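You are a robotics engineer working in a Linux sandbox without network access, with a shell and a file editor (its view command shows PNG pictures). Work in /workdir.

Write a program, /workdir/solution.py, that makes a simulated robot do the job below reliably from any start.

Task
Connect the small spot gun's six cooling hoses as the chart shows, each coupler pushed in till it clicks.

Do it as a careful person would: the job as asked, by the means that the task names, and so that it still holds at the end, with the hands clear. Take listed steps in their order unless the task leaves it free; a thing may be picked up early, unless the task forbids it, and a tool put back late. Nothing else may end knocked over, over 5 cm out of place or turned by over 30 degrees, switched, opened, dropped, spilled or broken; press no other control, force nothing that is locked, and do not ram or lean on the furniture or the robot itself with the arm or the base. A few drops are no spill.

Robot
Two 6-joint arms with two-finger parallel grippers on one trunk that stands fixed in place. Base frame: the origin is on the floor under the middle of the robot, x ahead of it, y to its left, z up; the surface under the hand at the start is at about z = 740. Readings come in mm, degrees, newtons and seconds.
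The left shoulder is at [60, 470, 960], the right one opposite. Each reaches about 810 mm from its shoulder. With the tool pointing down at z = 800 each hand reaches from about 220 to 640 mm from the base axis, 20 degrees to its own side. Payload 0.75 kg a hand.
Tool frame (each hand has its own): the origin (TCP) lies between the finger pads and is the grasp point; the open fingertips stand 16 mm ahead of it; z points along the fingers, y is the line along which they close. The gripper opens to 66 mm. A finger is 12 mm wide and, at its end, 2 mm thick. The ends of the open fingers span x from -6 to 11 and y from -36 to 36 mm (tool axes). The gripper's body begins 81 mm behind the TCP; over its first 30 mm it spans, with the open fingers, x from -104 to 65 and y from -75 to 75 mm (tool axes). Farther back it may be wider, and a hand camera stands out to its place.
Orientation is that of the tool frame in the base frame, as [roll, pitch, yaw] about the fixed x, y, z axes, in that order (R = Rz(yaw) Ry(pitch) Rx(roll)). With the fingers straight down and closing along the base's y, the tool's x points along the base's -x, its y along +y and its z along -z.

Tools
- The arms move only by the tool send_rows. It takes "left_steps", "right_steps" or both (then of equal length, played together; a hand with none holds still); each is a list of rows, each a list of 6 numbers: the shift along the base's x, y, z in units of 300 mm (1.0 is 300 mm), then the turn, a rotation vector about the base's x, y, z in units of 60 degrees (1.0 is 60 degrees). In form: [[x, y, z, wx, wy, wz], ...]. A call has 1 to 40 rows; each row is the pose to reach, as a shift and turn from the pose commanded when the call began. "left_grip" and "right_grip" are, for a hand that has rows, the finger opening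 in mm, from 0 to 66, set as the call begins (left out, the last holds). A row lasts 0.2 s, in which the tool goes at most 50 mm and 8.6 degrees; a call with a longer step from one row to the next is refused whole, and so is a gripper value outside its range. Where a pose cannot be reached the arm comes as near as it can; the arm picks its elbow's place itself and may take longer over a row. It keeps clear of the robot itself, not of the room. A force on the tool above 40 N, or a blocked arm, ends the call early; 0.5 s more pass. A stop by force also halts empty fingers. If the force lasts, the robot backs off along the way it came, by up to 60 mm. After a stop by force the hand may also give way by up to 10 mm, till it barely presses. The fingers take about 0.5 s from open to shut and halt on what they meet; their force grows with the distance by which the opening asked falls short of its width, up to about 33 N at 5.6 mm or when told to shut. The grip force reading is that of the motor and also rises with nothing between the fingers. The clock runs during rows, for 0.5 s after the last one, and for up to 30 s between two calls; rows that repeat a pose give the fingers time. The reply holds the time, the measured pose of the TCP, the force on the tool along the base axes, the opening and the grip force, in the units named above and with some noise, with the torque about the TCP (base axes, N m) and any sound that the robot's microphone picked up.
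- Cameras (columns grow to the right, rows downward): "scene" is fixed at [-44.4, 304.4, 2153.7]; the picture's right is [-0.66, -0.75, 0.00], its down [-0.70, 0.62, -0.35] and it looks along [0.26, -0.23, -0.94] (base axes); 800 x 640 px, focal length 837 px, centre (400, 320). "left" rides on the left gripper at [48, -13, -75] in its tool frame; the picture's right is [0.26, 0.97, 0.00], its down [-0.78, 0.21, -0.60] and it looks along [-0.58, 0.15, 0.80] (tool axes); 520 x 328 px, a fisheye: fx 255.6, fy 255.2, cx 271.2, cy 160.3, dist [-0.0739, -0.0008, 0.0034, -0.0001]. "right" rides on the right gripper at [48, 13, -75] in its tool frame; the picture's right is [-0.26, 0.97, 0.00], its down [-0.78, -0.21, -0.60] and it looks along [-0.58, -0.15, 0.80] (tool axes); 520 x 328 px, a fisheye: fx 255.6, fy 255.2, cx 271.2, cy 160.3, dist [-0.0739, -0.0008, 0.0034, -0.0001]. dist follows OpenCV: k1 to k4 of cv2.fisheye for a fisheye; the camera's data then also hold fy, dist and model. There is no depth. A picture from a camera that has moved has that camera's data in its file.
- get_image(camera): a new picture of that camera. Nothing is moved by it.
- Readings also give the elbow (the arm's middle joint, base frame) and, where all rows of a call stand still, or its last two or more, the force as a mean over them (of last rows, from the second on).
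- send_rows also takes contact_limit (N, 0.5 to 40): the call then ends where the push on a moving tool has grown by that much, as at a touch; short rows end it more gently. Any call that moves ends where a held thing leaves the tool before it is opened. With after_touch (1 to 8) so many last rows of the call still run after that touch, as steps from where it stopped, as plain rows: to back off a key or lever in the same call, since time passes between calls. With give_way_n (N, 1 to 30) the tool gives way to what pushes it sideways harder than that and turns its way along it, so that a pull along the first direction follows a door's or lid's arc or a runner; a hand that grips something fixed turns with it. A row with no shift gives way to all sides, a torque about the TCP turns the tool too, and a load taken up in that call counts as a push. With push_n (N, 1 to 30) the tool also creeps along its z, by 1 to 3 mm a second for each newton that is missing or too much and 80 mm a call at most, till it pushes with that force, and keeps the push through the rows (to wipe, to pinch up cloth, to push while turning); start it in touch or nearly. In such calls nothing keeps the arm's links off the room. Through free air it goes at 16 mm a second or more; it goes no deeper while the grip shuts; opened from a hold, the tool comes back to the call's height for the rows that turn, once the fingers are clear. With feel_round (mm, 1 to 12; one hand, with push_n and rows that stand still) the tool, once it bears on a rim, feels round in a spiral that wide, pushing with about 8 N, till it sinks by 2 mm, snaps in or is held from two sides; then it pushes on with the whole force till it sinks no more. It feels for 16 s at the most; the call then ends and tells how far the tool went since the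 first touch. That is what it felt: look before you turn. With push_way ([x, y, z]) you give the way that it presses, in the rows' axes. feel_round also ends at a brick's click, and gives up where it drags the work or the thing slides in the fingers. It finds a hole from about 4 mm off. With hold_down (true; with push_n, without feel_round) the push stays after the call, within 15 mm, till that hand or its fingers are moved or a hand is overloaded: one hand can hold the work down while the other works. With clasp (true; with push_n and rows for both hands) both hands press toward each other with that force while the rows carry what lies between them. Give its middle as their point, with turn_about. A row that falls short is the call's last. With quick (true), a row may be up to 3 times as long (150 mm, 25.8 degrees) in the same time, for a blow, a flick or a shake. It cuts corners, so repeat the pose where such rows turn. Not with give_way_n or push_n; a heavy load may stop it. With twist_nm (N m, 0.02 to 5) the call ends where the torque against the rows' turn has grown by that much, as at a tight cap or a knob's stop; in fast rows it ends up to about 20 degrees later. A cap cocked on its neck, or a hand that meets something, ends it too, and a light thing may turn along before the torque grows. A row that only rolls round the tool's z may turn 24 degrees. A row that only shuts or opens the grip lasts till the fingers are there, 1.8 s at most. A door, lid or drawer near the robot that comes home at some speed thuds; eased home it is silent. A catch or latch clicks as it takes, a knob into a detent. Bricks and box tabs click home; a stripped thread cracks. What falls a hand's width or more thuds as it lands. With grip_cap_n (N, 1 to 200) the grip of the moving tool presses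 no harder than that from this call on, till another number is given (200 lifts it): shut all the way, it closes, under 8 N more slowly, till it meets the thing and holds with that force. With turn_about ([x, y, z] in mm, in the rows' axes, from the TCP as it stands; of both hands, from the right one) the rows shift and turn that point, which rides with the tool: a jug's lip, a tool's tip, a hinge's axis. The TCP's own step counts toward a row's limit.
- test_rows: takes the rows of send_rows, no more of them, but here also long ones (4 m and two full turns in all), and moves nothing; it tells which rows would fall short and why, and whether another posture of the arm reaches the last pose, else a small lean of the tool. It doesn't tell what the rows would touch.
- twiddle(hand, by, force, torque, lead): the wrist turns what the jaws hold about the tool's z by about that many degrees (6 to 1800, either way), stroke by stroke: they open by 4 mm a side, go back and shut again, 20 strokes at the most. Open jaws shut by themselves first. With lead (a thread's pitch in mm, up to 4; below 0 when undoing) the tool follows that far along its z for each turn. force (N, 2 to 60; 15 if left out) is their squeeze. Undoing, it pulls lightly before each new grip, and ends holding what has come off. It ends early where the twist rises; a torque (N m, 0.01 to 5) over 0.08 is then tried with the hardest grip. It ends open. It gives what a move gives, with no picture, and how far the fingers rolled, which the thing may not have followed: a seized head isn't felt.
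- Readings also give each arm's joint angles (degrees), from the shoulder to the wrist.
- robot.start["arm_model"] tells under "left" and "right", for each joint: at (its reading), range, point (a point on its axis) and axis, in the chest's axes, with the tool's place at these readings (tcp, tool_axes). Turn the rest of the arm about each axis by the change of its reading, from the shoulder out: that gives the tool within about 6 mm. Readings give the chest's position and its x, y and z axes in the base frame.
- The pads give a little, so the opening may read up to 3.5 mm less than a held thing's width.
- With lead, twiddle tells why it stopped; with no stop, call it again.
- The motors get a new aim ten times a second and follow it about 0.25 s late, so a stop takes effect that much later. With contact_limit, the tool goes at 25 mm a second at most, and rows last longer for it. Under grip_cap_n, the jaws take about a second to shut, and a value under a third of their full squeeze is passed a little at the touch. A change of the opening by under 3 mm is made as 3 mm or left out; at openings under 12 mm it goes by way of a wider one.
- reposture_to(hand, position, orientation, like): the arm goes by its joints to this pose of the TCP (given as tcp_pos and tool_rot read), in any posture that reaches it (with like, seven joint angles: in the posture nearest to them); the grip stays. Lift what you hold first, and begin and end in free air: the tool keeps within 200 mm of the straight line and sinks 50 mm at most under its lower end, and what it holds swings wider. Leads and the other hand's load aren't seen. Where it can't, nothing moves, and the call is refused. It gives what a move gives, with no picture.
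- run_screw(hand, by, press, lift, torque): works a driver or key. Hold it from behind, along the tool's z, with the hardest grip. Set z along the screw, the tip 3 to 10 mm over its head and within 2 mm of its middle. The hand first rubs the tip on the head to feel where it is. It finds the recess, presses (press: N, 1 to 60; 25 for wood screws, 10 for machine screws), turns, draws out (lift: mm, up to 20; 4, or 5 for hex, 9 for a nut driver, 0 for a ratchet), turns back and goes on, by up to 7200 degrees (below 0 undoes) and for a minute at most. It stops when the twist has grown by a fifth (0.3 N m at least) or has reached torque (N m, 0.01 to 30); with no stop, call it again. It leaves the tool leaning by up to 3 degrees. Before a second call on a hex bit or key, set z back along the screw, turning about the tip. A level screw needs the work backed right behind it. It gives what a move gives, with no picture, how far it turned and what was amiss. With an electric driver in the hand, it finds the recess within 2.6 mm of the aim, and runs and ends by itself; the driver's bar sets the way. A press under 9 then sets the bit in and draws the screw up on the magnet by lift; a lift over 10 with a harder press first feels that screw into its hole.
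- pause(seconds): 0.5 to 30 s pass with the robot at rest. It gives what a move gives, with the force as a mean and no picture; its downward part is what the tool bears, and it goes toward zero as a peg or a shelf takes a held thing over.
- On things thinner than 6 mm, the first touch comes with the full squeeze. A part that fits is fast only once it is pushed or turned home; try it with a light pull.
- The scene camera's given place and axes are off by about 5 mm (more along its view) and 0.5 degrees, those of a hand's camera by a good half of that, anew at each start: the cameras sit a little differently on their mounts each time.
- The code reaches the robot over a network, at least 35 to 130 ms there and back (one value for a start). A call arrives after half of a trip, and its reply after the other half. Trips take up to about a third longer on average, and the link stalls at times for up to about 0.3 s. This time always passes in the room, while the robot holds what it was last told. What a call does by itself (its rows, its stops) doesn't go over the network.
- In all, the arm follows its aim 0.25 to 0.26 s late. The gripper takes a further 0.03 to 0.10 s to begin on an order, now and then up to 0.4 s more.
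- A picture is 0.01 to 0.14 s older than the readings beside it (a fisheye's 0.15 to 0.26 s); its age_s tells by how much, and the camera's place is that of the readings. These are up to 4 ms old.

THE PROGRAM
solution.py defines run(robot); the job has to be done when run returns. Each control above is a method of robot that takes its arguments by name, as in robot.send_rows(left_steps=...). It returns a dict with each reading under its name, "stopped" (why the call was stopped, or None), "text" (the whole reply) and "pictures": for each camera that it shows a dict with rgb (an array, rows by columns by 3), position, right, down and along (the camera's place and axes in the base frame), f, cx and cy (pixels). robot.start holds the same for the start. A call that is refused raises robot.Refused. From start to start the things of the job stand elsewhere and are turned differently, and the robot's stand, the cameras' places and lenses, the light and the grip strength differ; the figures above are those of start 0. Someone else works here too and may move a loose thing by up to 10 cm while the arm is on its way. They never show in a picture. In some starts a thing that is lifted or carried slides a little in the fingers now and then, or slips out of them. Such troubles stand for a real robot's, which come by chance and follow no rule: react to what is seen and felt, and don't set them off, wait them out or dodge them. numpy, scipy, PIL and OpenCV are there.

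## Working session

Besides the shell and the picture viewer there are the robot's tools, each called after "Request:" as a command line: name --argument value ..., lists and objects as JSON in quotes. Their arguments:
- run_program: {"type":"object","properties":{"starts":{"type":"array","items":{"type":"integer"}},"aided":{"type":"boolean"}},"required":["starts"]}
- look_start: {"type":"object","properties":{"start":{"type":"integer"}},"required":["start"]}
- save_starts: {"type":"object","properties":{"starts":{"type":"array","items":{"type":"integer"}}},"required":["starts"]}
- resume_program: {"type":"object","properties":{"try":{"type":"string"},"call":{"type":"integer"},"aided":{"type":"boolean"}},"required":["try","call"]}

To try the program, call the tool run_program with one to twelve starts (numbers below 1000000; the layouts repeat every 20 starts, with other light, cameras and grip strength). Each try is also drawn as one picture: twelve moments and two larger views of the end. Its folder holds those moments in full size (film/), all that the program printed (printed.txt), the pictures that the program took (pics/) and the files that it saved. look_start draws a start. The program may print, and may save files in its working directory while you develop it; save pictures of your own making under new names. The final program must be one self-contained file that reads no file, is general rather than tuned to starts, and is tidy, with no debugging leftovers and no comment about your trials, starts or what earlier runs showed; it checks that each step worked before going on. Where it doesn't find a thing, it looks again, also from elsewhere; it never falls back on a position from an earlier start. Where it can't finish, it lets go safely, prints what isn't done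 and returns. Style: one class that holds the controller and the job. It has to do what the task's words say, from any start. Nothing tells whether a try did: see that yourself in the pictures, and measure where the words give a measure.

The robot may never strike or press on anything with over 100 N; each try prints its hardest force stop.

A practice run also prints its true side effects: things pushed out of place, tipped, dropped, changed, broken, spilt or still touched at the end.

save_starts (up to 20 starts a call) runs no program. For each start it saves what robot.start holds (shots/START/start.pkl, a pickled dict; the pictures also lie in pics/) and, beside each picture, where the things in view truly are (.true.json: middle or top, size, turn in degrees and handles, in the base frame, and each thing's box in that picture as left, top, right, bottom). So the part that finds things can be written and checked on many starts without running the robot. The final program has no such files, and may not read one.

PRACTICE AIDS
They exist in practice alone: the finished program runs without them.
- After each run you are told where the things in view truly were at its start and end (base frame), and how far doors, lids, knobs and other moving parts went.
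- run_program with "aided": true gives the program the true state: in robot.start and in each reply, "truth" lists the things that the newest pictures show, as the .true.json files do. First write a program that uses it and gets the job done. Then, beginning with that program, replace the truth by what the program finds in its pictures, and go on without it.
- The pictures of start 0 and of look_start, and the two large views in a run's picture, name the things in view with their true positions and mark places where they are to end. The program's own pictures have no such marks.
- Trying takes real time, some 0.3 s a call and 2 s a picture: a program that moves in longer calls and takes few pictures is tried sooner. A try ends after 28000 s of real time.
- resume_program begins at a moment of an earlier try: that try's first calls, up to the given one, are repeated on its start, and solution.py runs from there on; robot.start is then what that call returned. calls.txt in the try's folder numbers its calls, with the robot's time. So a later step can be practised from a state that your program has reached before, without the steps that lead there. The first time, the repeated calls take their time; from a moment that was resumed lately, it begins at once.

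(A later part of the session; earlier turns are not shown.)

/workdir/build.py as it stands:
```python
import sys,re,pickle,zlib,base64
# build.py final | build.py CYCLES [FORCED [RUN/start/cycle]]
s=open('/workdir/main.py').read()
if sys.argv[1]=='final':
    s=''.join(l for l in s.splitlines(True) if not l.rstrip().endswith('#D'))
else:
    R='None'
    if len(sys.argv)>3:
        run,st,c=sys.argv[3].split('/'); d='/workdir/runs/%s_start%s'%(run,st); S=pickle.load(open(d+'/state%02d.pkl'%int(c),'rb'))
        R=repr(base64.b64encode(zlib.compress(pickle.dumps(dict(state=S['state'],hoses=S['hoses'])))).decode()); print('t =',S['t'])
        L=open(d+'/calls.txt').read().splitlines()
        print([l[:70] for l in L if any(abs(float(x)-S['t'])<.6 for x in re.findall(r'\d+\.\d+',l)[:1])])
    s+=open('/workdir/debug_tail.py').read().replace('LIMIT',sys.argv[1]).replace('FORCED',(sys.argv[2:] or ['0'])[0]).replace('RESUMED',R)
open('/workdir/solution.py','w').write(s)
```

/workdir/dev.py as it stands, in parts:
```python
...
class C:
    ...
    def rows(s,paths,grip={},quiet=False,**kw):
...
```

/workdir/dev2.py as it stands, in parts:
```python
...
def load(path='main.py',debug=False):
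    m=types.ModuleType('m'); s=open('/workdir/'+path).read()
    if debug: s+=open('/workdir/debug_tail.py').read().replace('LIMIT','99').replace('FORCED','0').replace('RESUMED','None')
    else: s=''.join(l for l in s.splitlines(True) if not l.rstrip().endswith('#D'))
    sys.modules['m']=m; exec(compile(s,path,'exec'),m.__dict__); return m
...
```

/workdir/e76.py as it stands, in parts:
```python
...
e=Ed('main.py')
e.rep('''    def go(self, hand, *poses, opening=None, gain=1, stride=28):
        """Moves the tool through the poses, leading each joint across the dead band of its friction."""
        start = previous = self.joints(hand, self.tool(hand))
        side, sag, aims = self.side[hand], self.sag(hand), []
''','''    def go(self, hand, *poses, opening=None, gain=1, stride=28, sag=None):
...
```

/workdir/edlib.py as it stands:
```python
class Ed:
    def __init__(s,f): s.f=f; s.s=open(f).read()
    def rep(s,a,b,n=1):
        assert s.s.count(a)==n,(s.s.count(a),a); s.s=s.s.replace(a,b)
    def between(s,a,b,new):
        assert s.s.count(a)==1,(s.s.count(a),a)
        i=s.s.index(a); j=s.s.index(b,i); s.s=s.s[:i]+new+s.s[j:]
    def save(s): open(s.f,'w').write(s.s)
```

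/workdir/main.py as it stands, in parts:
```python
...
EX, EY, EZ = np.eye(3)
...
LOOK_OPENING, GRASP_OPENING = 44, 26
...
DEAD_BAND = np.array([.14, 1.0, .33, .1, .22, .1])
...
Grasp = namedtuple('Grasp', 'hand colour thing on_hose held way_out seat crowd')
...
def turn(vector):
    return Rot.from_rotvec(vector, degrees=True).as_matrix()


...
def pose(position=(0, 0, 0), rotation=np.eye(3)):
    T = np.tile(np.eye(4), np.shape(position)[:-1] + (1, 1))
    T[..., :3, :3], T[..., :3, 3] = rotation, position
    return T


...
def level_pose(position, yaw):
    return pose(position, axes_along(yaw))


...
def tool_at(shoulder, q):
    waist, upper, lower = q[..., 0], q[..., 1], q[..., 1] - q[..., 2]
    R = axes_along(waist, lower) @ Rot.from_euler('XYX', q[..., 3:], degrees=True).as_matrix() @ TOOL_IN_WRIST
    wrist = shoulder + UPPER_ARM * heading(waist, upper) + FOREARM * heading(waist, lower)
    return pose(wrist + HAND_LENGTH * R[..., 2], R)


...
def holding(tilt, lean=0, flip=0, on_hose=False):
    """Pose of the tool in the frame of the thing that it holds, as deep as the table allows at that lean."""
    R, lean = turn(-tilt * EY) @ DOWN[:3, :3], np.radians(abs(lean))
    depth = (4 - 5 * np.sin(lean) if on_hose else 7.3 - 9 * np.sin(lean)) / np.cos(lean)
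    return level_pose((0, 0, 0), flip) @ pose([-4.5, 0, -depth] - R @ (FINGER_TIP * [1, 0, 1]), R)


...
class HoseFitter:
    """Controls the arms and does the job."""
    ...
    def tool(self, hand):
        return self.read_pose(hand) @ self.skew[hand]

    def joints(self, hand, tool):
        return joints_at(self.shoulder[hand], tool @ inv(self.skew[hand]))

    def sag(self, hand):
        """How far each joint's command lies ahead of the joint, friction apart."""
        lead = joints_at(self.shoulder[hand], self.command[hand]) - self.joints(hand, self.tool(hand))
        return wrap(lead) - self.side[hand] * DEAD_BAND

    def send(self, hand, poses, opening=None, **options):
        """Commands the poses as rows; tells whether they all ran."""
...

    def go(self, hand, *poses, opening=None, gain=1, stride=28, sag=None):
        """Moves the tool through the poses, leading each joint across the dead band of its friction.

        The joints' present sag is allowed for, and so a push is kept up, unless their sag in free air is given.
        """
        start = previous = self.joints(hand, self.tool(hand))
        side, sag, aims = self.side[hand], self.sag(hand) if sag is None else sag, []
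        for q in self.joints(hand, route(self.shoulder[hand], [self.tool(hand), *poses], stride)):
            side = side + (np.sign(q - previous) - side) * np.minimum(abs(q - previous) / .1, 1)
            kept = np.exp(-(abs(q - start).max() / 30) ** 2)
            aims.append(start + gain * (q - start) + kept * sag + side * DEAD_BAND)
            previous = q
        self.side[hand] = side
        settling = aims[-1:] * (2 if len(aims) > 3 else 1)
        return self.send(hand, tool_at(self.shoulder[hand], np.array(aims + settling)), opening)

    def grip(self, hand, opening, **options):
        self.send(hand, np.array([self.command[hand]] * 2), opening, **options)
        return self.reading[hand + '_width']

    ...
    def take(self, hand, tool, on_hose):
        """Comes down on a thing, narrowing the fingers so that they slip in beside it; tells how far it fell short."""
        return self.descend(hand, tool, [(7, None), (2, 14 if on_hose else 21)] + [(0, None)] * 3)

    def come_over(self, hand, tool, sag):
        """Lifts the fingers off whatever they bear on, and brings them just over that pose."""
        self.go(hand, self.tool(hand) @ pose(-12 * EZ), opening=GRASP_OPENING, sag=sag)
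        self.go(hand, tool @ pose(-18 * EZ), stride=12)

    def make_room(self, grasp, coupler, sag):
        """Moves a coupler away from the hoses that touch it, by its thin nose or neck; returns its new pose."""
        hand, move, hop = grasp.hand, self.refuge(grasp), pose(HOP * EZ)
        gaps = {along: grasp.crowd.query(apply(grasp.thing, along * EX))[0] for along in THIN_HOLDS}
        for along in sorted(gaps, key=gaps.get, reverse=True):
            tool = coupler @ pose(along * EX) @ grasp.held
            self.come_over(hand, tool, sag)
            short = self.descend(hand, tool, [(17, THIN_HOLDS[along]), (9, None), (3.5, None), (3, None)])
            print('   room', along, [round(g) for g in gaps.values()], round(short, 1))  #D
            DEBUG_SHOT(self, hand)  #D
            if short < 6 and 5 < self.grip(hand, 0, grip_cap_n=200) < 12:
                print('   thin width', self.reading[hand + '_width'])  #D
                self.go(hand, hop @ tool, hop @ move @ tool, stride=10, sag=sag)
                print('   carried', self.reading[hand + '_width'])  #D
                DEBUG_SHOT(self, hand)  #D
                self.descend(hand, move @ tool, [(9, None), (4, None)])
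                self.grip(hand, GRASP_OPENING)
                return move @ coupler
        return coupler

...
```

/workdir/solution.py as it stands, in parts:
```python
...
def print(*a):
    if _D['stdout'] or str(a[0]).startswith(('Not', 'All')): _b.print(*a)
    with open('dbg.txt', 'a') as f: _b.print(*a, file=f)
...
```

```bash
cd /workdir && python3 - <<'EOF'
from edlib import Ed
e=Ed('main.py')
e.rep('''    def go(self, hand, *poses, opening=None, gain=1, stride=28, sag=None):
        """Moves the tool through the poses, leading each joint across the dead band of its friction.

        The joints' present sag is allowed for, and so a push is kept up, unless their sag in free air is given.
        """
''','''    def go(self, hand, *poses, opening=None, gain=1, stride=28):
        """Moves the tool through the poses, leading each joint across the dead band of its friction."""
''')
e.rep('''self.side[hand], self.sag(hand) if sag is None else sag, []''','''self.side[hand], self.sag(hand), []''')
e.rep('''    def grip(self, hand, opening, **options):
''','''    def ease(self, hand, sag):
        """Takes the push off the tool, given the sag that the joints had in free air."""
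        leads = np.linspace(self.sag(hand), sag, 5)[1:] + self.side[hand] * DEAD_BAND
        self.send(hand, tool_at(self.shoulder[hand], self.joints(hand, self.tool(hand)) + leads))

    def grip(self, hand, opening, **options):
''')
e.rep('''        self.go(hand, self.tool(hand) @ pose(-12 * EZ), opening=GRASP_OPENING, sag=sag)
''','''        self.ease(hand, sag)
        self.go(hand, self.tool(hand) @ pose(-12 * EZ), opening=GRASP_OPENING)
''')
e.rep('''                self.go(hand, hop @ tool, hop @ move @ tool, stride=10, sag=sag)
''','''                self.ease(hand, sag)
                self.go(hand, hop @ tool, hop @ move @ tool, stride=10)
''')
e.save()
EOF
python3 build.py final && cp solution.py final_062.py && python3 lint.py; awk 'length>120' solution.py; grep -nE "DEBUG|#D|print\(|open\(|import" solution.py; wc -l solution.py
cat > t72.py <<'EOF'
import pickle,glob,numpy as np,importlib
from scipy.spatial.transform import Rotation as Rot
S=importlib.import_module('solution')
start=pickle.load(open(sorted(glob.glob('shots/*/start.pkl'))[0],'rb'))
class R:
    class Refused(Exception): pass
    def __init__(s):
        s.start=start; s.r=dict(start,stopped=None,text=''); s.floor=None; s.refused=0; s.n=0
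        s.cmd={h:S.pose(start[h+'_tcp_pos'],Rot.from_euler('xyz',start[h+'_tool_rot'],degrees=True).as_matrix()) for h in S.HANDS}
    def send_rows(s,**k):
        h='left' if 'left_steps' in k else 'right'; rows=np.array(k[h+'_steps']); d=np.diff(np.vstack([np.zeros(6),rows]),axis=0)
        m=np.linalg.norm(d[:,:3],axis=1).max()*300,np.linalg.norm(d[:,3:],axis=1).max()*60
        if m[0]>50 or m[1]>8.6: s.refused+=1; print('refused',m); raise s.Refused()
        c=s.cmd[h]; s.cmd[h]=c=S.pose(c[:3,3]+rows[-1,:3]*300,S.turn(rows[-1,3:]*60)@c[:3,:3])
        p=c[:3,3].copy()
        if s.floor: p[2]=max(p[2],s.floor)
        s.r=dict(s.r); s.r[h+'_tcp_pos']=p.tolist(); s.r[h+'_tool_rot']=Rot.from_matrix(c[:3,:3]).as_euler('xyz',degrees=True).tolist()
        s.r[h+'_ft_force']=[0,0,.3*(p[2]-c[2,3])]
        if h+'_grip' in k: s.r[h+'_width']=max(k[h+'_grip'],8)
        print(len(rows),np.round(m,1),p.round(1),'lead',round(p[2]-c[2,3],1),s.r[h+'_width'])
        return s.r
r=R(); f=S.HoseFitter(r); S.DEAD_BAND[:]=0
f.gun=S.pose([487,90,802]); f.gun_skew={h:S.pose() for h in S.HANDS}
thing=S.level_pose([280,200,748.5],90); held=S.holding(20)
crowd=S.KDTree(np.array([[267,y,744.5] for y in range(100,300,2)]))
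g=S.Grasp('left','blue',thing,False,held,np.array([thing]),None,crowd)
f.go('left',thing@held@S.pose(-20*S.EZ)); sag=f.sag('left'); r.floor=(thing@held)[2,3]+9
print('short',f.take('left',thing@held,False))
f.come_over('left',thing@held,sag); r.floor=None
print(f.make_room(g,thing,sag)[:3,3],'refused',r.refused)
EOF
python3 t72.py
```

```text
unused top ['run']
unused method __init__
go UNDEFINED {'gain', 'opening', 'stride'}
attr never read []
7:import itertools
8:from collections import namedtuple
9:from functools import partial, reduce
10:from operator import itemgetter
12:import cv2
13:import numpy as np
14:from numpy.linalg import inv, norm
15:from scipy.spatial import KDTree
16:from scipy.spatial.transform import Rotation as Rot
1610:            print('Nothing is connected: the gun was not found.')
1616:                print(f'Nothing is connected: the {hand} hand did not see the sockets.')
1631:        print('Not connected: ' + left if left else 'All six hoses are connected.')
1635 solution.py
25 [13.5  4. ] [280.  189.8 781.1] lead 0.0 65.9
3 [6.5 0. ] [280.  194.3 771.3] lead 2.4 65.9
2 [7.3 0. ] [280.  196.  771.3] lead 9.5 21
2 [9. 0.] [279.9 196.8 771.3] lead 18.5 21
2 [9. 0.] [279.7 197.  771.3] lead 27.5 21
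2 [9. 0.] [279.6 197.1 771.3] lead 36.5 21
short 8.296668955590235
4 [9.1 0. ] [279.6 197.1 771.3] lead 0.0 21
2 [12.  0.] [279.6 193.  782.5] lead 0.0 26
2 [4.2 0. ] [280.  190.5 779.2] lead 0.0 26
4 [0. 0.] [280.  190.5 779.2] lead 0.0 26
2 [12.  0.] [280.  186.4 790.5] lead 0.0 26
4 [11.  0.] [280.  217.5 779.2] lead 0.0 26
2 [1. 0.] [280.  217.8 778.2] lead 0.0 11
2 [8. 0.] [280.  220.6 770.7] lead 0.0 11
2 [5.5 0. ] [280.  222.5 765.6] lead 0.0 11
2 [0.5 0. ] [280.  222.6 765.1] lead 0.0 11
2 [0. 0.] [280.  222.6 765.1] lead 0.0 8
4 [0. 0.] [280.  222.6 765.1] lead 0.0 8
7 [8.6 1.3] [297.1 223.6 790.3] lead 0.0 8
3 [9.9 0. ] [297.  220.6 770.7] lead 0.0 8
2 [5. 0.] [297.  222.3 766. ] lead 0.0 8
2 [0. 0.] [297.  222.3 766. ] lead 0.0 26
[296.  200.  748.5] refused 0
```

Request:
run_program --starts '[260,261,262,263,264,267,272,273,274,275,277,278]'

```text
start 260: the program ran to its end; ended at 950 s after 579 calls; force stops 18, the hardest at 43 N; side effects: none; picture: runs/062_start260/film.png
truly, at the start (base frame, mm): blue cooling hose middle [222.0, -67.0, 745.0]; blue hose coupler middle [222.0, 183.0, 748.0], turned 0.0 degrees; blue hose coupler middle [221.0, -317.0, 748.0], turned 0.0 degrees; blue cooling hose middle [270.0, 31.0, 745.0]; blue hose coupler middle [269.0, 281.0, 748.0], turned 0.0 degrees; blue hose coupler middle [271.0, -219.0, 748.0], turned 0.0 degrees; blue cooling hose middle [326.0, -33.0, 745.0]; blue hose coupler middle [322.0, 217.0, 748.0], turned 1.0 degrees; blue hose coupler middle [330.0, -283.0, 748.0], turned 1.0 degrees; red cooling hose middle [348.0, 70.0, 745.0]; red hose coupler middle [349.0, 320.0, 748.0], turned 0.0 degrees; red hose coupler middle [348.0, -180.0, 748.0], turned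 0.0 degrees; red cooling hose middle [399.0, -112.0, 747.0]; red hose coupler middle [468.0, 128.0, 749.0], turned -110.0 degrees; red hose coupler middle [356.0, -358.0, 748.0], turned -7.0 degrees; red cooling hose middle [429.0, 132.0, 745.0]
truly, at the end (base frame, mm): blue cooling hose middle [350.0, -49.0, 774.0]; blue hose coupler middle [471.0, 54.0, 802.0], turned -88.0 degrees; blue hose coupler middle [472.0, -155.0, 802.0], turned -91.0 degrees; blue cooling hose middle [347.0, 173.0, 773.0]; blue hose coupler middle [472.0, 256.0, 802.0], turned -89.0 degrees; blue hose coupler middle [472.0, 90.0, 802.0], turned -90.0 degrees; blue cooling hose middle [362.0, -134.0, 788.0]; blue hose coupler middle [472.0, 18.0, 802.0], turned -89.0 degrees; blue hose coupler middle [472.0, -285.0, 802.0], turned -90.0 degrees; red cooling hose middle [346.0, -124.0, 776.0]; red hose coupler middle [471.0, -54.0, 802.0], turned 88.0 degrees; red hose coupler middle [472.0, -191.0, 802.0], turned 91.0 degrees; red cooling hose middle [355.0, -205.0, 771.0]; red hose coupler middle [472.0, -90.0, 802.0], turned 86.0 degrees; red hose coupler middle [472.0, -321.0, 802.0], turned 91.0 degrees; red cooling hose middle [355.0, 102.0, 771.0]
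All six hoses are connected.

start 261: the program ran to its end; ended at 928 s after 607 calls; force stops 22, the hardest at 40 N; side effects: none; picture: runs/062_start261/film.png
truly, at the start (base frame, mm): blue cooling hose middle [221.0, -20.0, 745.0]; blue hose coupler middle [229.0, 230.0, 748.0], turned -2.0 degrees; blue hose coupler middle [213.0, -270.0, 748.0], turned -2.0 degrees; blue cooling hose middle [287.0, 53.0, 745.0]; blue hose coupler middle [293.0, 303.0, 748.0], turned -1.0 degrees; blue hose coupler middle [282.0, -197.0, 748.0], turned -1.0 degrees; blue cooling hose middle [302.0, -81.0, 745.0]; blue hose coupler middle [316.0, 168.0, 748.0], turned -3.0 degrees; blue hose coupler middle [288.0, -331.0, 748.0], turned -3.0 degrees; red cooling hose middle [356.0, 68.0, 745.0]; red hose coupler middle [356.0, 318.0, 748.0], turned 0.0 degrees; red hose coupler middle [356.0, -182.0, 748.0], turned 0.0 degrees; red cooling hose middle [398.0, -69.0, 745.0]; red hose coupler middle [388.0, 180.0, 748.0], turned 3.0 degrees; red hose coupler middle [409.0, -319.0, 748.0], turned 3.0 degrees; red cooling hose middle [468.0, 144.0, 745.0]
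truly, at the end (base frame, mm): blue cooling hose middle [363.0, -126.0, 791.0]; blue hose coupler middle [472.0, 18.0, 802.0], turned -90.0 degrees; blue hose coupler middle [472.0, -285.0, 802.0], turned -93.0 degrees; blue cooling hose middle [347.0, 175.0, 776.0]; blue hose coupler middle [472.0, 256.0, 802.0], turned -77.0 degrees; blue hose coupler middle [472.0, 90.0, 802.0], turned -88.0 degrees; blue cooling hose middle [350.0, -46.0, 777.0]; blue hose coupler middle [472.0, 54.0, 802.0], turned -62.0 degrees; blue hose coupler middle [472.0, -155.0, 802.0], turned -91.0 degrees; red cooling hose middle [354.0, 99.0, 776.0]; red hose coupler middle [472.0, 220.0, 802.0], turned -89.0 degrees; red hose coupler middle [472.0, -18.0, 802.0], turned -93.0 degrees; red cooling hose middle [347.0, -109.0, 774.0]; red hose coupler middle [472.0, -53.0, 802.0], turned -91.0 degrees; red hose coupler middle [472.0, -191.0, 802.0], turned -91.0 degrees; red cooling hose middle [354.0, -206.0, 772.0]
All six hoses are connected.

start 262: the program ran to its end; ended at 781 s after 505 calls; force stops 21, the hardest at 40 N; side effects: none; picture: runs/062_start262/film.png
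truly, at the start (base frame, mm): blue cooling hose middle [262.0, -101.0, 745.0]; blue hose coupler middle [249.0, 149.0, 748.0], turned 3.0 degrees; blue hose coupler middle [275.0, -351.0, 748.0], turned 3.0 degrees; blue cooling hose middle [305.0, 81.0, 745.0]; blue hose coupler middle [336.0, 329.0, 748.0], turned -7.0 degrees; blue hose coupler middle [278.0, -167.0, 748.0], turned -7.0 degrees; blue cooling hose middle [312.0, -88.0, 747.0]; blue hose coupler middle [275.0, 159.0, 749.0], turned -74.0 degrees; blue hose coupler middle [328.0, -337.0, 748.0], turned 5.0 degrees; red cooling hose middle [384.0, 109.0, 745.0]; red hose coupler middle [446.0, 351.0, 748.0], turned -17.0 degrees; red hose coupler middle [335.0, -136.0, 748.0], turned -12.0 degrees; red cooling hose middle [470.0, -122.0, 745.0]; red hose coupler middle [467.0, 128.0, 748.0], turned 1.0 degrees; red hose coupler middle [474.0, -372.0, 748.0], turned 1.0 degrees; red cooling hose middle [427.0, -91.0, 745.0]
truly, at the end (base frame, mm): blue cooling hose middle [363.0, -183.0, 784.0]; blue hose coupler middle [471.0, -32.0, 802.0], turned -91.0 degrees; blue hose coupler middle [472.0, -335.0, 802.0], turned 154.0 degrees; blue cooling hose middle [348.0, 124.0, 773.0]; blue hose coupler middle [472.0, 206.0, 802.0], turned -73.0 degrees; blue hose coupler middle [472.0, 40.0, 802.0], turned -89.0 degrees; blue cooling hose middle [348.0, -100.0, 781.0]; blue hose coupler middle [471.0, 4.0, 802.0], turned -85.0 degrees; blue hose coupler middle [472.0, -205.0, 802.0], turned -89.0 degrees; red cooling hose middle [355.0, 50.0, 772.0]; red hose coupler middle [472.0, 170.0, 802.0], turned -88.0 degrees; red hose coupler middle [472.0, -68.0, 802.0], turned -95.0 degrees; red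 cooling hose middle [355.0, -256.0, 772.0]; red hose coupler middle [472.0, -140.0, 802.0], turned 90.0 degrees; red hose coupler middle [472.0, -371.0, 802.0], turned 90.0 degrees; red cooling hose middle [347.0, -168.0, 772.0]
All six hoses are connected.

start 263: the program ran to its end; ended at 1062 s after 621 calls; force stops 22, the hardest at 40 N; side effects: none; picture: runs/062_start263/film.png
truly, at the start (base frame, mm): blue cooling hose middle [217.0, -77.0, 745.0]; blue hose coupler middle [219.0, 173.0, 748.0], turned 0.0 degrees; blue hose coupler middle [216.0, -327.0, 748.0], turned 0.0 degrees; blue cooling hose middle [314.0, 141.0, 745.0]; blue hose coupler middle [359.0, 387.0, 748.0], turned -10.0 degrees; blue hose coupler middle [268.0, -104.0, 748.0], turned -10.0 degrees; blue cooling hose middle [423.0, -110.0, 748.0]; blue hose coupler middle [479.0, 133.0, 748.0], turned 170.0 degrees; blue hose coupler middle [381.0, -355.0, 748.0], turned -5.0 degrees; red cooling hose middle [443.0, 140.0, 745.0]; red hose coupler middle [454.0, 390.0, 748.0], turned -2.0 degrees; red hose coupler middle [453.0, -109.0, 748.0], turned 14.0 degrees; red cooling hose middle [346.0, -44.0, 745.0]; red hose coupler middle [366.0, 206.0, 748.0], turned -4.0 degrees; red hose coupler middle [326.0, -293.0, 748.0], turned -4.0 degrees; red cooling hose middle [401.0, 21.0, 747.0]
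truly, at the end (base frame, mm): blue cooling hose middle [348.0, -47.0, 780.0]; blue hose coupler middle [470.0, 53.0, 802.0], turned -89.0 degrees; blue hose coupler middle [472.0, -155.0, 802.0], turned -90.0 degrees; blue cooling hose middle [352.0, 150.0, 774.0]; blue hose coupler middle [472.0, 255.0, 802.0], turned -46.0 degrees; blue hose coupler middle [472.0, 90.0, 801.0], turned 94.0 degrees; blue cooling hose middle [365.0, -133.0, 776.0]; blue hose coupler middle [471.0, 18.0, 802.0], turned 89.0 degrees; blue hose coupler middle [471.0, -285.0, 802.0], turned 90.0 degrees; red cooling hose middle [356.0, 99.0, 771.0]; red hose coupler middle [472.0, 220.0, 802.0], turned 85.0 degrees; red hose coupler middle [472.0, -18.0, 802.0], turned -106.0 degrees; red cooling hose middle [354.0, -206.0, 776.0]; red hose coupler middle [472.0, -90.0, 802.0], turned 90.0 degrees; red hose coupler middle [472.0, -321.0, 802.0], turned 88.0 degrees; red cooling hose middle [344.0, -124.0, 781.0]
All six hoses are connected.

start 264: the program ran to its end; ended at 951 s after 571 calls; force stops 23, the hardest at 40 N; side effects: none; picture: runs/062_start264/film.png
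truly, at the start (base frame, mm): blue cooling hose middle [238.0, -33.0, 745.0]; blue hose coupler middle [213.0, 216.0, 748.0], turned 6.0 degrees; blue hose coupler middle [263.0, -282.0, 748.0], turned 6.0 degrees; blue cooling hose middle [255.0, 110.0, 745.0]; blue hose coupler middle [233.0, 360.0, 748.0], turned 5.0 degrees; blue hose coupler middle [277.0, -139.0, 748.0], turned 5.0 degrees; blue cooling hose middle [351.0, -161.0, 745.0]; blue hose coupler middle [302.0, 84.0, 748.0], turned 8.0 degrees; blue hose coupler middle [404.0, -405.0, 748.0], turned 7.0 degrees; red cooling hose middle [372.0, -71.0, 747.0]; red hose coupler middle [431.0, 171.0, 748.0], turned -11.0 degrees; red hose coupler middle [301.0, -310.0, 749.0], turned 168.0 degrees; red cooling hose middle [352.0, 31.0, 748.0]; red hose coupler middle [314.0, 278.0, 748.0], turned 7.0 degrees; red hose coupler middle [400.0, -214.0, 749.0], turned -75.0 degrees; red cooling hose middle [464.0, 138.0, 745.0]
truly, at the end (base frame, mm): blue cooling hose middle [363.0, -132.0, 784.0]; blue hose coupler middle [471.0, 18.0, 802.0], turned -89.0 degrees; blue hose coupler middle [472.0, -285.0, 802.0], turned -91.0 degrees; blue cooling hose middle [347.0, 174.0, 776.0]; blue hose coupler middle [472.0, 256.0, 802.0], turned -88.0 degrees; blue hose coupler middle [472.0, 90.0, 802.0], turned -90.0 degrees; blue cooling hose middle [352.0, -52.0, 770.0]; blue hose coupler middle [472.0, 54.0, 802.0], turned -89.0 degrees; blue hose coupler middle [471.0, -155.0, 802.0], turned -90.0 degrees; red cooling hose middle [352.0, -206.0, 774.0]; red hose coupler middle [471.0, -90.0, 802.0], turned -89.0 degrees; red hose coupler middle [472.0, -321.0, 802.0], turned -91.0 degrees; red cooling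 hose middle [343.0, -126.0, 785.0]; red hose coupler middle [471.0, -54.0, 802.0], turned -92.0 degrees; red hose coupler middle [471.0, -191.0, 802.0], turned -96.0 degrees; red cooling hose middle [354.0, 97.0, 775.0]
All six hoses are connected.

start 267: the program ran to its end; ended at 1124 s after 630 calls; force stops 15, the hardest at 40 N; side effects: none; picture: runs/062_start267/film.png
truly, at the start (base frame, mm): blue cooling hose middle [244.0, -104.0, 745.0]; blue hose coupler middle [244.0, 146.0, 748.0], turned 0.0 degrees; blue hose coupler middle [245.0, -354.0, 748.0], turned 0.0 degrees; blue cooling hose middle [272.0, 108.0, 745.0]; blue hose coupler middle [277.0, 358.0, 748.0], turned -1.0 degrees; blue hose coupler middle [268.0, -142.0, 748.0], turned -1.0 degrees; blue cooling hose middle [301.0, -150.0, 745.0]; blue hose coupler middle [311.0, 100.0, 748.0], turned -1.0 degrees; blue hose coupler middle [292.0, -400.0, 748.0], turned -1.0 degrees; red cooling hose middle [468.0, 13.0, 745.0]; red hose coupler middle [475.0, 263.0, 748.0], turned 0.0 degrees; red hose coupler middle [458.0, -237.0, 748.0], turned -2.0 degrees; red cooling hose middle [505.0, -129.0, 747.0]; red hose coupler middle [487.0, 120.0, 748.0], turned 5.0 degrees; red hose coupler middle [522.0, -378.0, 749.0], turned -84.0 degrees; red cooling hose middle [371.0, 99.0, 745.0]
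truly, at the end (base frame, mm): blue cooling hose middle [364.0, -142.0, 788.0]; blue hose coupler middle [472.0, 18.0, 802.0], turned -89.0 degrees; blue hose coupler middle [472.0, -285.0, 802.0], turned -91.0 degrees; blue cooling hose middle [347.0, 175.0, 776.0]; blue hose coupler middle [472.0, 256.0, 802.0], turned -67.0 degrees; blue hose coupler middle [471.0, 90.0, 802.0], turned -88.0 degrees; blue cooling hose middle [351.0, -50.0, 772.0]; blue hose coupler middle [471.0, 54.0, 801.0], turned -13.0 degrees; blue hose coupler middle [472.0, -155.0, 802.0], turned -93.0 degrees; red cooling hose middle [363.0, 73.0, 780.0]; red hose coupler middle [472.0, 220.0, 802.0], turned -80.0 degrees; red hose coupler middle [472.0, -19.0, 802.0], turned 91.0 degrees; red cooling hose middle [354.0, -205.0, 773.0]; red hose coupler middle [472.0, -90.0, 801.0], turned -90.0 degrees; red hose coupler middle [472.0, -321.0, 802.0], turned -90.0 degrees; red cooling hose middle [346.0, -103.0, 782.0]
All six hoses are connected.

start 272: the program ran to its end; ended at 869 s after 536 calls; force stops 15, the hardest at 40 N; side effects: none; picture: runs/062_start272/film.png
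truly, at the start (base frame, mm): blue cooling hose middle [214.0, -92.0, 745.0]; blue hose coupler middle [213.0, 158.0, 748.0], turned 0.0 degrees; blue hose coupler middle [214.0, -342.0, 748.0], turned 0.0 degrees; blue cooling hose middle [272.0, 83.0, 745.0]; blue hose coupler middle [259.0, 333.0, 748.0], turned 3.0 degrees; blue hose coupler middle [284.0, -167.0, 748.0], turned 3.0 degrees; blue cooling hose middle [333.0, -113.0, 745.0]; blue hose coupler middle [306.0, 135.0, 748.0], turned 6.0 degrees; blue hose coupler middle [359.0, -362.0, 748.0], turned 6.0 degrees; red cooling hose middle [422.0, 187.0, 748.0]; red hose coupler middle [378.0, 433.0, 748.0], turned 13.0 degrees; red hose coupler middle [441.0, -61.0, 748.0], turned -2.0 degrees; red cooling hose middle [417.0, 15.0, 745.0]; red hose coupler middle [433.0, 264.0, 748.0], turned 7.0 degrees; red hose coupler middle [405.0, -234.0, 748.0], turned 0.0 degrees; red cooling hose middle [462.0, 106.0, 745.0]
truly, at the end (base frame, mm): blue cooling hose middle [362.0, -82.0, 784.0]; blue hose coupler middle [472.0, 68.0, 802.0], turned -88.0 degrees; blue hose coupler middle [471.0, -235.0, 802.0], turned -91.0 degrees; blue cooling hose middle [347.0, 223.0, 777.0]; blue hose coupler middle [472.0, 306.0, 802.0], turned -87.0 degrees; blue hose coupler middle [472.0, 139.0, 802.0], turned -89.0 degrees; blue cooling hose middle [351.0, 0.0, 771.0]; blue hose coupler middle [471.0, 104.0, 802.0], turned 70.0 degrees; blue hose coupler middle [472.0, -105.0, 802.0], turned -92.0 degrees; red cooling hose middle [343.0, -74.0, 785.0]; red hose coupler middle [472.0, -4.0, 802.0], turned -90.0 degrees; red hose coupler middle [472.0, -141.0, 802.0], turned -90.0 degrees; red cooling hose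 middle [354.0, 149.0, 775.0]; red hose coupler middle [472.0, 270.0, 802.0], turned 81.0 degrees; red hose coupler middle [472.0, 32.0, 802.0], turned -106.0 degrees; red cooling hose middle [355.0, -155.0, 771.0]
All six hoses are connected.

start 273: the program ran to its end; ended at 808 s after 508 calls; force stops 21, the hardest at 42 N; side effects: none; picture: runs/062_start273/film.png
truly, at the start (base frame, mm): blue cooling hose middle [267.0, 95.0, 747.0]; blue hose coupler middle [272.0, 344.0, 748.0], turned -5.0 degrees; blue hose coupler middle [302.0, -151.0, 749.0], turned -75.0 degrees; blue cooling hose middle [297.0, -6.0, 745.0]; blue hose coupler middle [307.0, 242.0, 748.0], turned 1.0 degrees; blue hose coupler middle [266.0, -253.0, 748.0], turned -5.0 degrees; blue cooling hose middle [359.0, -25.0, 745.0]; blue hose coupler middle [348.0, 225.0, 748.0], turned 3.0 degrees; blue hose coupler middle [369.0, -275.0, 748.0], turned 3.0 degrees; red cooling hose middle [495.0, 194.0, 745.0]; red hose coupler middle [466.0, 442.0, 748.0], turned 8.0 degrees; red hose coupler middle [526.0, -54.0, 748.0], turned -177.0 degrees; red cooling hose middle [512.0, -88.0, 746.0]; red hose coupler middle [488.0, 151.0, 749.0], turned -1.0 degrees; red hose coupler middle [435.0, -317.0, 748.0], turned 140.0 degrees; red cooling hose middle [458.0, 149.0, 748.0]
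truly, at the end (base frame, mm): blue cooling hose middle [413.0, -85.0, 784.0]; blue hose coupler middle [522.0, 68.0, 802.0], turned -88.0 degrees; blue hose coupler middle [522.0, -235.0, 802.0], turned 107.0 degrees; blue cooling hose middle [397.0, 222.0, 776.0]; blue hose coupler middle [522.0, 306.0, 802.0], turned 87.0 degrees; blue hose coupler middle [522.0, 140.0, 802.0], turned -89.0 degrees; blue cooling hose middle [402.0, -1.0, 772.0]; blue hose coupler middle [522.0, 104.0, 802.0], turned 89.0 degrees; blue hose coupler middle [522.0, -105.0, 802.0], turned -172.0 degrees; red cooling hose middle [406.0, 151.0, 771.0]; red hose coupler middle [522.0, 270.0, 802.0], turned 88.0 degrees; red hose coupler middle [522.0, 32.0, 802.0], turned -102.0 degrees; red cooling hose middle [403.0, -155.0, 775.0]; red hose coupler middle [521.0, -40.0, 802.0], turned -87.0 degrees; red hose coupler middle [522.0, -271.0, 802.0], turned -103.0 degrees; red cooling hose middle [394.0, -76.0, 784.0]
All six hoses are connected.

start 274: the program ran to its end; ended at 1302 s after 815 calls; force stops 23, the hardest at 40 N; side effects: none; picture: runs/062_start274/film.png
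truly, at the start (base frame, mm): blue cooling hose middle [261.0, -72.0, 746.0]; blue hose coupler middle [217.0, 171.0, 749.0], turned -71.0 degrees; blue hose coupler middle [246.0, -319.0, 748.0], turned -12.0 degrees; blue cooling hose middle [219.0, 23.0, 745.0]; blue hose coupler middle [236.0, 272.0, 748.0], turned -3.0 degrees; blue hose coupler middle [210.0, -225.0, 748.0], turned -1.0 degrees; blue cooling hose middle [302.0, -53.0, 745.0]; blue hose coupler middle [293.0, 197.0, 748.0], turned 9.0 degrees; blue hose coupler middle [302.0, -303.0, 748.0], turned 3.0 degrees; red cooling hose middle [426.0, 120.0, 745.0]; red hose coupler middle [422.0, 370.0, 748.0], turned 4.0 degrees; red hose coupler middle [430.0, -130.0, 748.0], turned 1.0 degrees; red cooling hose middle [369.0, -5.0, 745.0]; red hose coupler middle [377.0, 245.0, 748.0], turned 6.0 degrees; red hose coupler middle [361.0, -254.0, 748.0], turned -1.0 degrees; red cooling hose middle [418.0, 34.0, 749.0]
truly, at the end (base frame, mm): blue cooling hose middle [360.0, -134.0, 788.0]; blue hose coupler middle [471.0, 18.0, 802.0], turned -89.0 degrees; blue hose coupler middle [472.0, -285.0, 802.0], turned -95.0 degrees; blue cooling hose middle [391.0, 2.0, 785.0]; blue hose coupler middle [472.0, 54.0, 802.0], turned -90.0 degrees; blue hose coupler middle [472.0, -154.0, 802.0], turned -92.0 degrees; blue cooling hose middle [359.0, 139.0, 773.0]; blue hose coupler middle [472.0, 256.0, 802.0], turned -79.0 degrees; blue hose coupler middle [472.0, 90.0, 802.0], turned 91.0 degrees; red cooling hose middle [380.0, -55.0, 785.0]; red hose coupler middle [471.0, -54.0, 802.0], turned -91.0 degrees; red hose coupler middle [471.0, -191.0, 802.0], turned -95.0 degrees; red cooling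 hose middle [355.0, -205.0, 771.0]; red hose coupler middle [472.0, -90.0, 801.0], turned -87.0 degrees; red hose coupler middle [472.0, -321.0, 802.0], turned -127.0 degrees; red cooling hose middle [351.0, 102.0, 791.0]
All six hoses are connected.

start 275: the program ran to its end; ended at 1374 s after 810 calls; force stops 34, the hardest at 48 N; side effects: none; picture: runs/062_start275/film.png
truly, at the start (base frame, mm): blue cooling hose middle [224.0, -99.0, 745.0]; blue hose coupler middle [212.0, 151.0, 748.0], turned 3.0 degrees; blue hose coupler middle [235.0, -348.0, 748.0], turned 3.0 degrees; blue cooling hose middle [267.0, 35.0, 745.0]; blue hose coupler middle [278.0, 285.0, 748.0], turned -3.0 degrees; blue hose coupler middle [256.0, -215.0, 748.0], turned -3.0 degrees; blue cooling hose middle [324.0, -60.0, 745.0]; blue hose coupler middle [310.0, 189.0, 748.0], turned 3.0 degrees; blue hose coupler middle [338.0, -310.0, 748.0], turned 3.0 degrees; red cooling hose middle [361.0, 137.0, 745.0]; red hose coupler middle [381.0, 386.0, 748.0], turned -4.0 degrees; red hose coupler middle [340.0, -112.0, 748.0], turned -4.0 degrees; red cooling hose middle [463.0, -135.0, 746.0]; red hose coupler middle [450.0, 115.0, 748.0], turned 2.0 degrees; red hose coupler middle [466.0, -385.0, 748.0], turned -178.0 degrees; red cooling hose middle [433.0, 79.0, 745.0]
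truly, at the end (base frame, mm): blue cooling hose middle [364.0, -129.0, 782.0]; blue hose coupler middle [472.0, 18.0, 802.0], turned -88.0 degrees; blue hose coupler middle [472.0, -285.0, 802.0], turned -91.0 degrees; blue cooling hose middle [348.0, -50.0, 780.0]; blue hose coupler middle [472.0, 54.0, 802.0], turned -86.0 degrees; blue hose coupler middle [472.0, -155.0, 802.0], turned -102.0 degrees; blue cooling hose middle [346.0, 176.0, 782.0]; blue hose coupler middle [472.0, 256.0, 802.0], turned -154.0 degrees; blue hose coupler middle [472.0, 90.0, 802.0], turned -88.0 degrees; red cooling hose middle [368.0, 140.0, 786.0]; red hose coupler middle [472.0, 220.0, 801.0], turned -34.0 degrees; red hose coupler middle [471.0, -18.0, 802.0], turned -90.0 degrees; red cooling hose middle [365.0, -179.0, 780.0]; red hose coupler middle [472.0, -90.0, 802.0], turned -90.0 degrees; red hose coupler middle [472.0, -321.0, 802.0], turned -90.0 degrees; red cooling hose middle [355.0, -137.0, 782.0]
All six hoses are connected.

start 277: the program ran to its end; ended at 891 s after 577 calls; force stops 24, the hardest at 45 N; side effects: none; picture: runs/062_start277/film.png
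truly, at the start (base frame, mm): blue cooling hose middle [228.0, 10.0, 745.0]; blue hose coupler middle [221.0, 260.0, 748.0], turned 2.0 degrees; blue hose coupler middle [236.0, -240.0, 748.0], turned 2.0 degrees; blue cooling hose middle [265.0, 73.0, 745.0]; blue hose coupler middle [260.0, 323.0, 748.0], turned 1.0 degrees; blue hose coupler middle [270.0, -177.0, 748.0], turned 1.0 degrees; blue cooling hose middle [305.0, -71.0, 745.0]; blue hose coupler middle [314.0, 179.0, 748.0], turned -2.0 degrees; blue hose coupler middle [296.0, -321.0, 748.0], turned -2.0 degrees; red cooling hose middle [462.0, 125.0, 745.0]; red hose coupler middle [438.0, 373.0, 748.0], turned 3.0 degrees; red hose coupler middle [482.0, -125.0, 748.0], turned 5.0 degrees; red cooling hose middle [439.0, -161.0, 745.0]; red hose coupler middle [451.0, 89.0, 748.0], turned 65.0 degrees; red hose coupler middle [427.0, -411.0, 748.0], turned -2.0 degrees; red cooling hose middle [432.0, 12.0, 749.0]
truly, at the end (base frame, mm): blue cooling hose middle [362.0, -138.0, 787.0]; blue hose coupler middle [472.0, 18.0, 802.0], turned -89.0 degrees; blue hose coupler middle [472.0, -285.0, 802.0], turned -94.0 degrees; blue cooling hose middle [362.0, -11.0, 808.0]; blue hose coupler middle [472.0, 54.0, 802.0], turned -91.0 degrees; blue hose coupler middle [472.0, -155.0, 802.0], turned -43.0 degrees; blue cooling hose middle [349.0, 162.0, 775.0]; blue hose coupler middle [472.0, 256.0, 802.0], turned -75.0 degrees; blue hose coupler middle [472.0, 90.0, 802.0], turned -86.0 degrees; red cooling hose middle [359.0, 87.0, 775.0]; red hose coupler middle [472.0, 220.0, 802.0], turned 91.0 degrees; red hose coupler middle [472.0, -18.0, 802.0], turned 91.0 degrees; red cooling hose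 middle [353.0, -207.0, 773.0]; red hose coupler middle [471.0, -90.0, 802.0], turned -90.0 degrees; red hose coupler middle [472.0, -321.0, 802.0], turned -90.0 degrees; red cooling hose middle [354.0, -81.0, 780.0]
All six hoses are connected.

start 278: the program ran to its end; ended at 729 s after 494 calls; force stops 19, the hardest at 40 N; side effects: none; picture: runs/062_start278/film.png
truly, at the start (base frame, mm): blue cooling hose middle [216.0, -39.0, 745.0]; blue hose coupler middle [216.0, 211.0, 748.0], turned 0.0 degrees; blue hose coupler middle [217.0, -289.0, 748.0], turned 0.0 degrees; blue cooling hose middle [279.0, 58.0, 745.0]; blue hose coupler middle [295.0, 308.0, 748.0], turned -4.0 degrees; blue hose coupler middle [264.0, -191.0, 748.0], turned -4.0 degrees; blue cooling hose middle [311.0, -95.0, 745.0]; blue hose coupler middle [318.0, 155.0, 748.0], turned -2.0 degrees; blue hose coupler middle [304.0, -345.0, 748.0], turned -1.0 degrees; red cooling hose middle [408.0, 142.0, 745.0]; red hose coupler middle [461.0, 385.0, 748.0], turned -7.0 degrees; red hose coupler middle [354.0, -102.0, 748.0], turned -6.0 degrees; red cooling hose middle [457.0, -97.0, 745.0]; red hose coupler middle [455.0, 153.0, 748.0], turned 8.0 degrees; red hose coupler middle [459.0, -347.0, 748.0], turned 2.0 degrees; red cooling hose middle [445.0, 51.0, 753.0]
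truly, at the end (base frame, mm): blue cooling hose middle [347.0, 174.0, 777.0]; blue hose coupler middle [472.0, 256.0, 802.0], turned -88.0 degrees; blue hose coupler middle [472.0, 90.0, 802.0], turned -89.0 degrees; blue cooling hose middle [365.0, -125.0, 778.0]; blue hose coupler middle [472.0, 18.0, 802.0], turned -89.0 degrees; blue hose coupler middle [472.0, -285.0, 802.0], turned 117.0 degrees; blue cooling hose middle [358.0, -77.0, 785.0]; blue hose coupler middle [472.0, 54.0, 802.0], turned -83.0 degrees; blue hose coupler middle [471.0, -155.0, 802.0], turned -90.0 degrees; red cooling hose middle [346.0, -131.0, 776.0]; red hose coupler middle [472.0, -54.0, 802.0], turned -89.0 degrees; red hose coupler middle [472.0, -191.0, 802.0], turned 93.0 degrees; red cooling hose middle [355.0, -206.0, 771.0]; red hose coupler middle [472.0, -90.0, 802.0], turned 85.0 degrees; red hose coupler middle [472.0, -321.0, 802.0], turned 92.0 degrees; red cooling hose middle [353.0, 102.0, 778.0]
All six hoses are connected.
```

```bash
cd /workdir && cmp solution.py final_062.py && cmp solution.py runs/062_start260/solution.py && echo same; ls runs/062_start260 runs/062_start260/film; head -c 600 runs/062_start260/calls.txt; echo; for d in runs/062_start*; do echo $d snap $(grep -c snap $d/calls.txt) pop $(grep -c pop $d/calls.txt) thud $(grep -c thud $d/calls.txt) left $(grep -c "left the tool" $d/calls.txt) refused $(grep -ci refus $d/calls.txt) "| $(cat $d/printed.txt | tail -1)"; done; cat callmap.py | head -30
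```

```text
same
runs/062_start260:
calls.txt
film
film.png
pics
printed.txt
solution.py

runs/062_start260/film:
00_0s.png
01_45s.png
02_96s.png
03_167s.png
04_242s.png
05_350s.png
06_480s.png
07_557s.png
08_636s.png
09_768s.png
10_901s.png
11_950s.png
1 4.0 s send_rows
2 8.6 s send_rows
3 8.6 s get_image
4 12.7 s send_rows
5 13.7 s send_rows
6 13.8 s get_image
7 14.9 s send_rows
8 15.9 s send_rows
9 16.0 s get_image
10 18.0 s send_rows
11 19.0 s send_rows
12 19.1 s get_image
13 20.4 s send_rows
14 21.4 s send_rows
15 21.5 s get_image
16 27.0 s send_rows
17 31.0 s send_rows
18 31.9 s send_rows
19 32.0 s get_image
20 33.4 s send_rows
21 34.4 s send_rows
22 34.5 s get_image
23 36.4 s send_rows
24 37.4 s send_rows
25 37.5 s get_image
26 38.9 s send_rows
27 39.9 s send_rows
28 39.9 s get_image
29 45.5 s send_rows
30 45.5 s get_image
31 56.1 s se
runs/062_start260 snap 0 pop 0 thud 0 left 0 refused 0 | All six hoses are connected.
runs/062_start261 snap 0 pop 0 thud 0 left 0 refused 0 | All six hoses are connected.
runs/062_start262 snap 0 pop 0 thud 0 left 0 refused 0 | All six hoses are connected.
runs/062_start263 snap 0 pop 0 thud 0 left 0 refused 0 | All six hoses are connected.
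runs/062_start264 snap 0 pop 0 thud 0 left 0 refused 0 | All six hoses are connected.
runs/062_start267 snap 0 pop 0 thud 0 left 0 refused 0 | All six hoses are connected.
runs/062_start272 snap 0 pop 0 thud 0 left 0 refused 0 | All six hoses are connected.
runs/062_start273 snap 0 pop 0 thud 0 left 0 refused 0 | All six hoses are connected.
runs/062_start274 snap 0 pop 0 thud 0 left 0 refused 0 | All six hoses are connected.
runs/062_start275 snap 0 pop 0 thud 0 left 0 refused 0 | All six hoses are connected.
runs/062_start277 snap 0 pop 0 thud 0 left 0 refused 0 | All six hoses are connected.
runs/062_start278 snap 0 pop 0 thud 0 left 0 refused 0 | All six hoses are connected.
# callmap.py RUN START: call number of each scene picture
import sys,glob,os
d='runs/%s_start%s/'%tuple(sys.argv[1:3]); num=lambda f:int(os.path.basename(f).split('_')[0])
pics=[f for f in sorted(glob.glob(d+'pics/*.png'),key=num) if num(f)]
calls=[l.split() for l in open(d+'calls.txt') if 'get_image' in l]
print(len(pics),len(calls)); k=-1
for f,c in zip(pics,calls):
    if 'scene' in f: k+=1; print('\nsurvey',k,end=': ')
    print('%s(%s,%s)'%(c[0],os.path.basename(f)[:-4],c[1]),end=' ')
```

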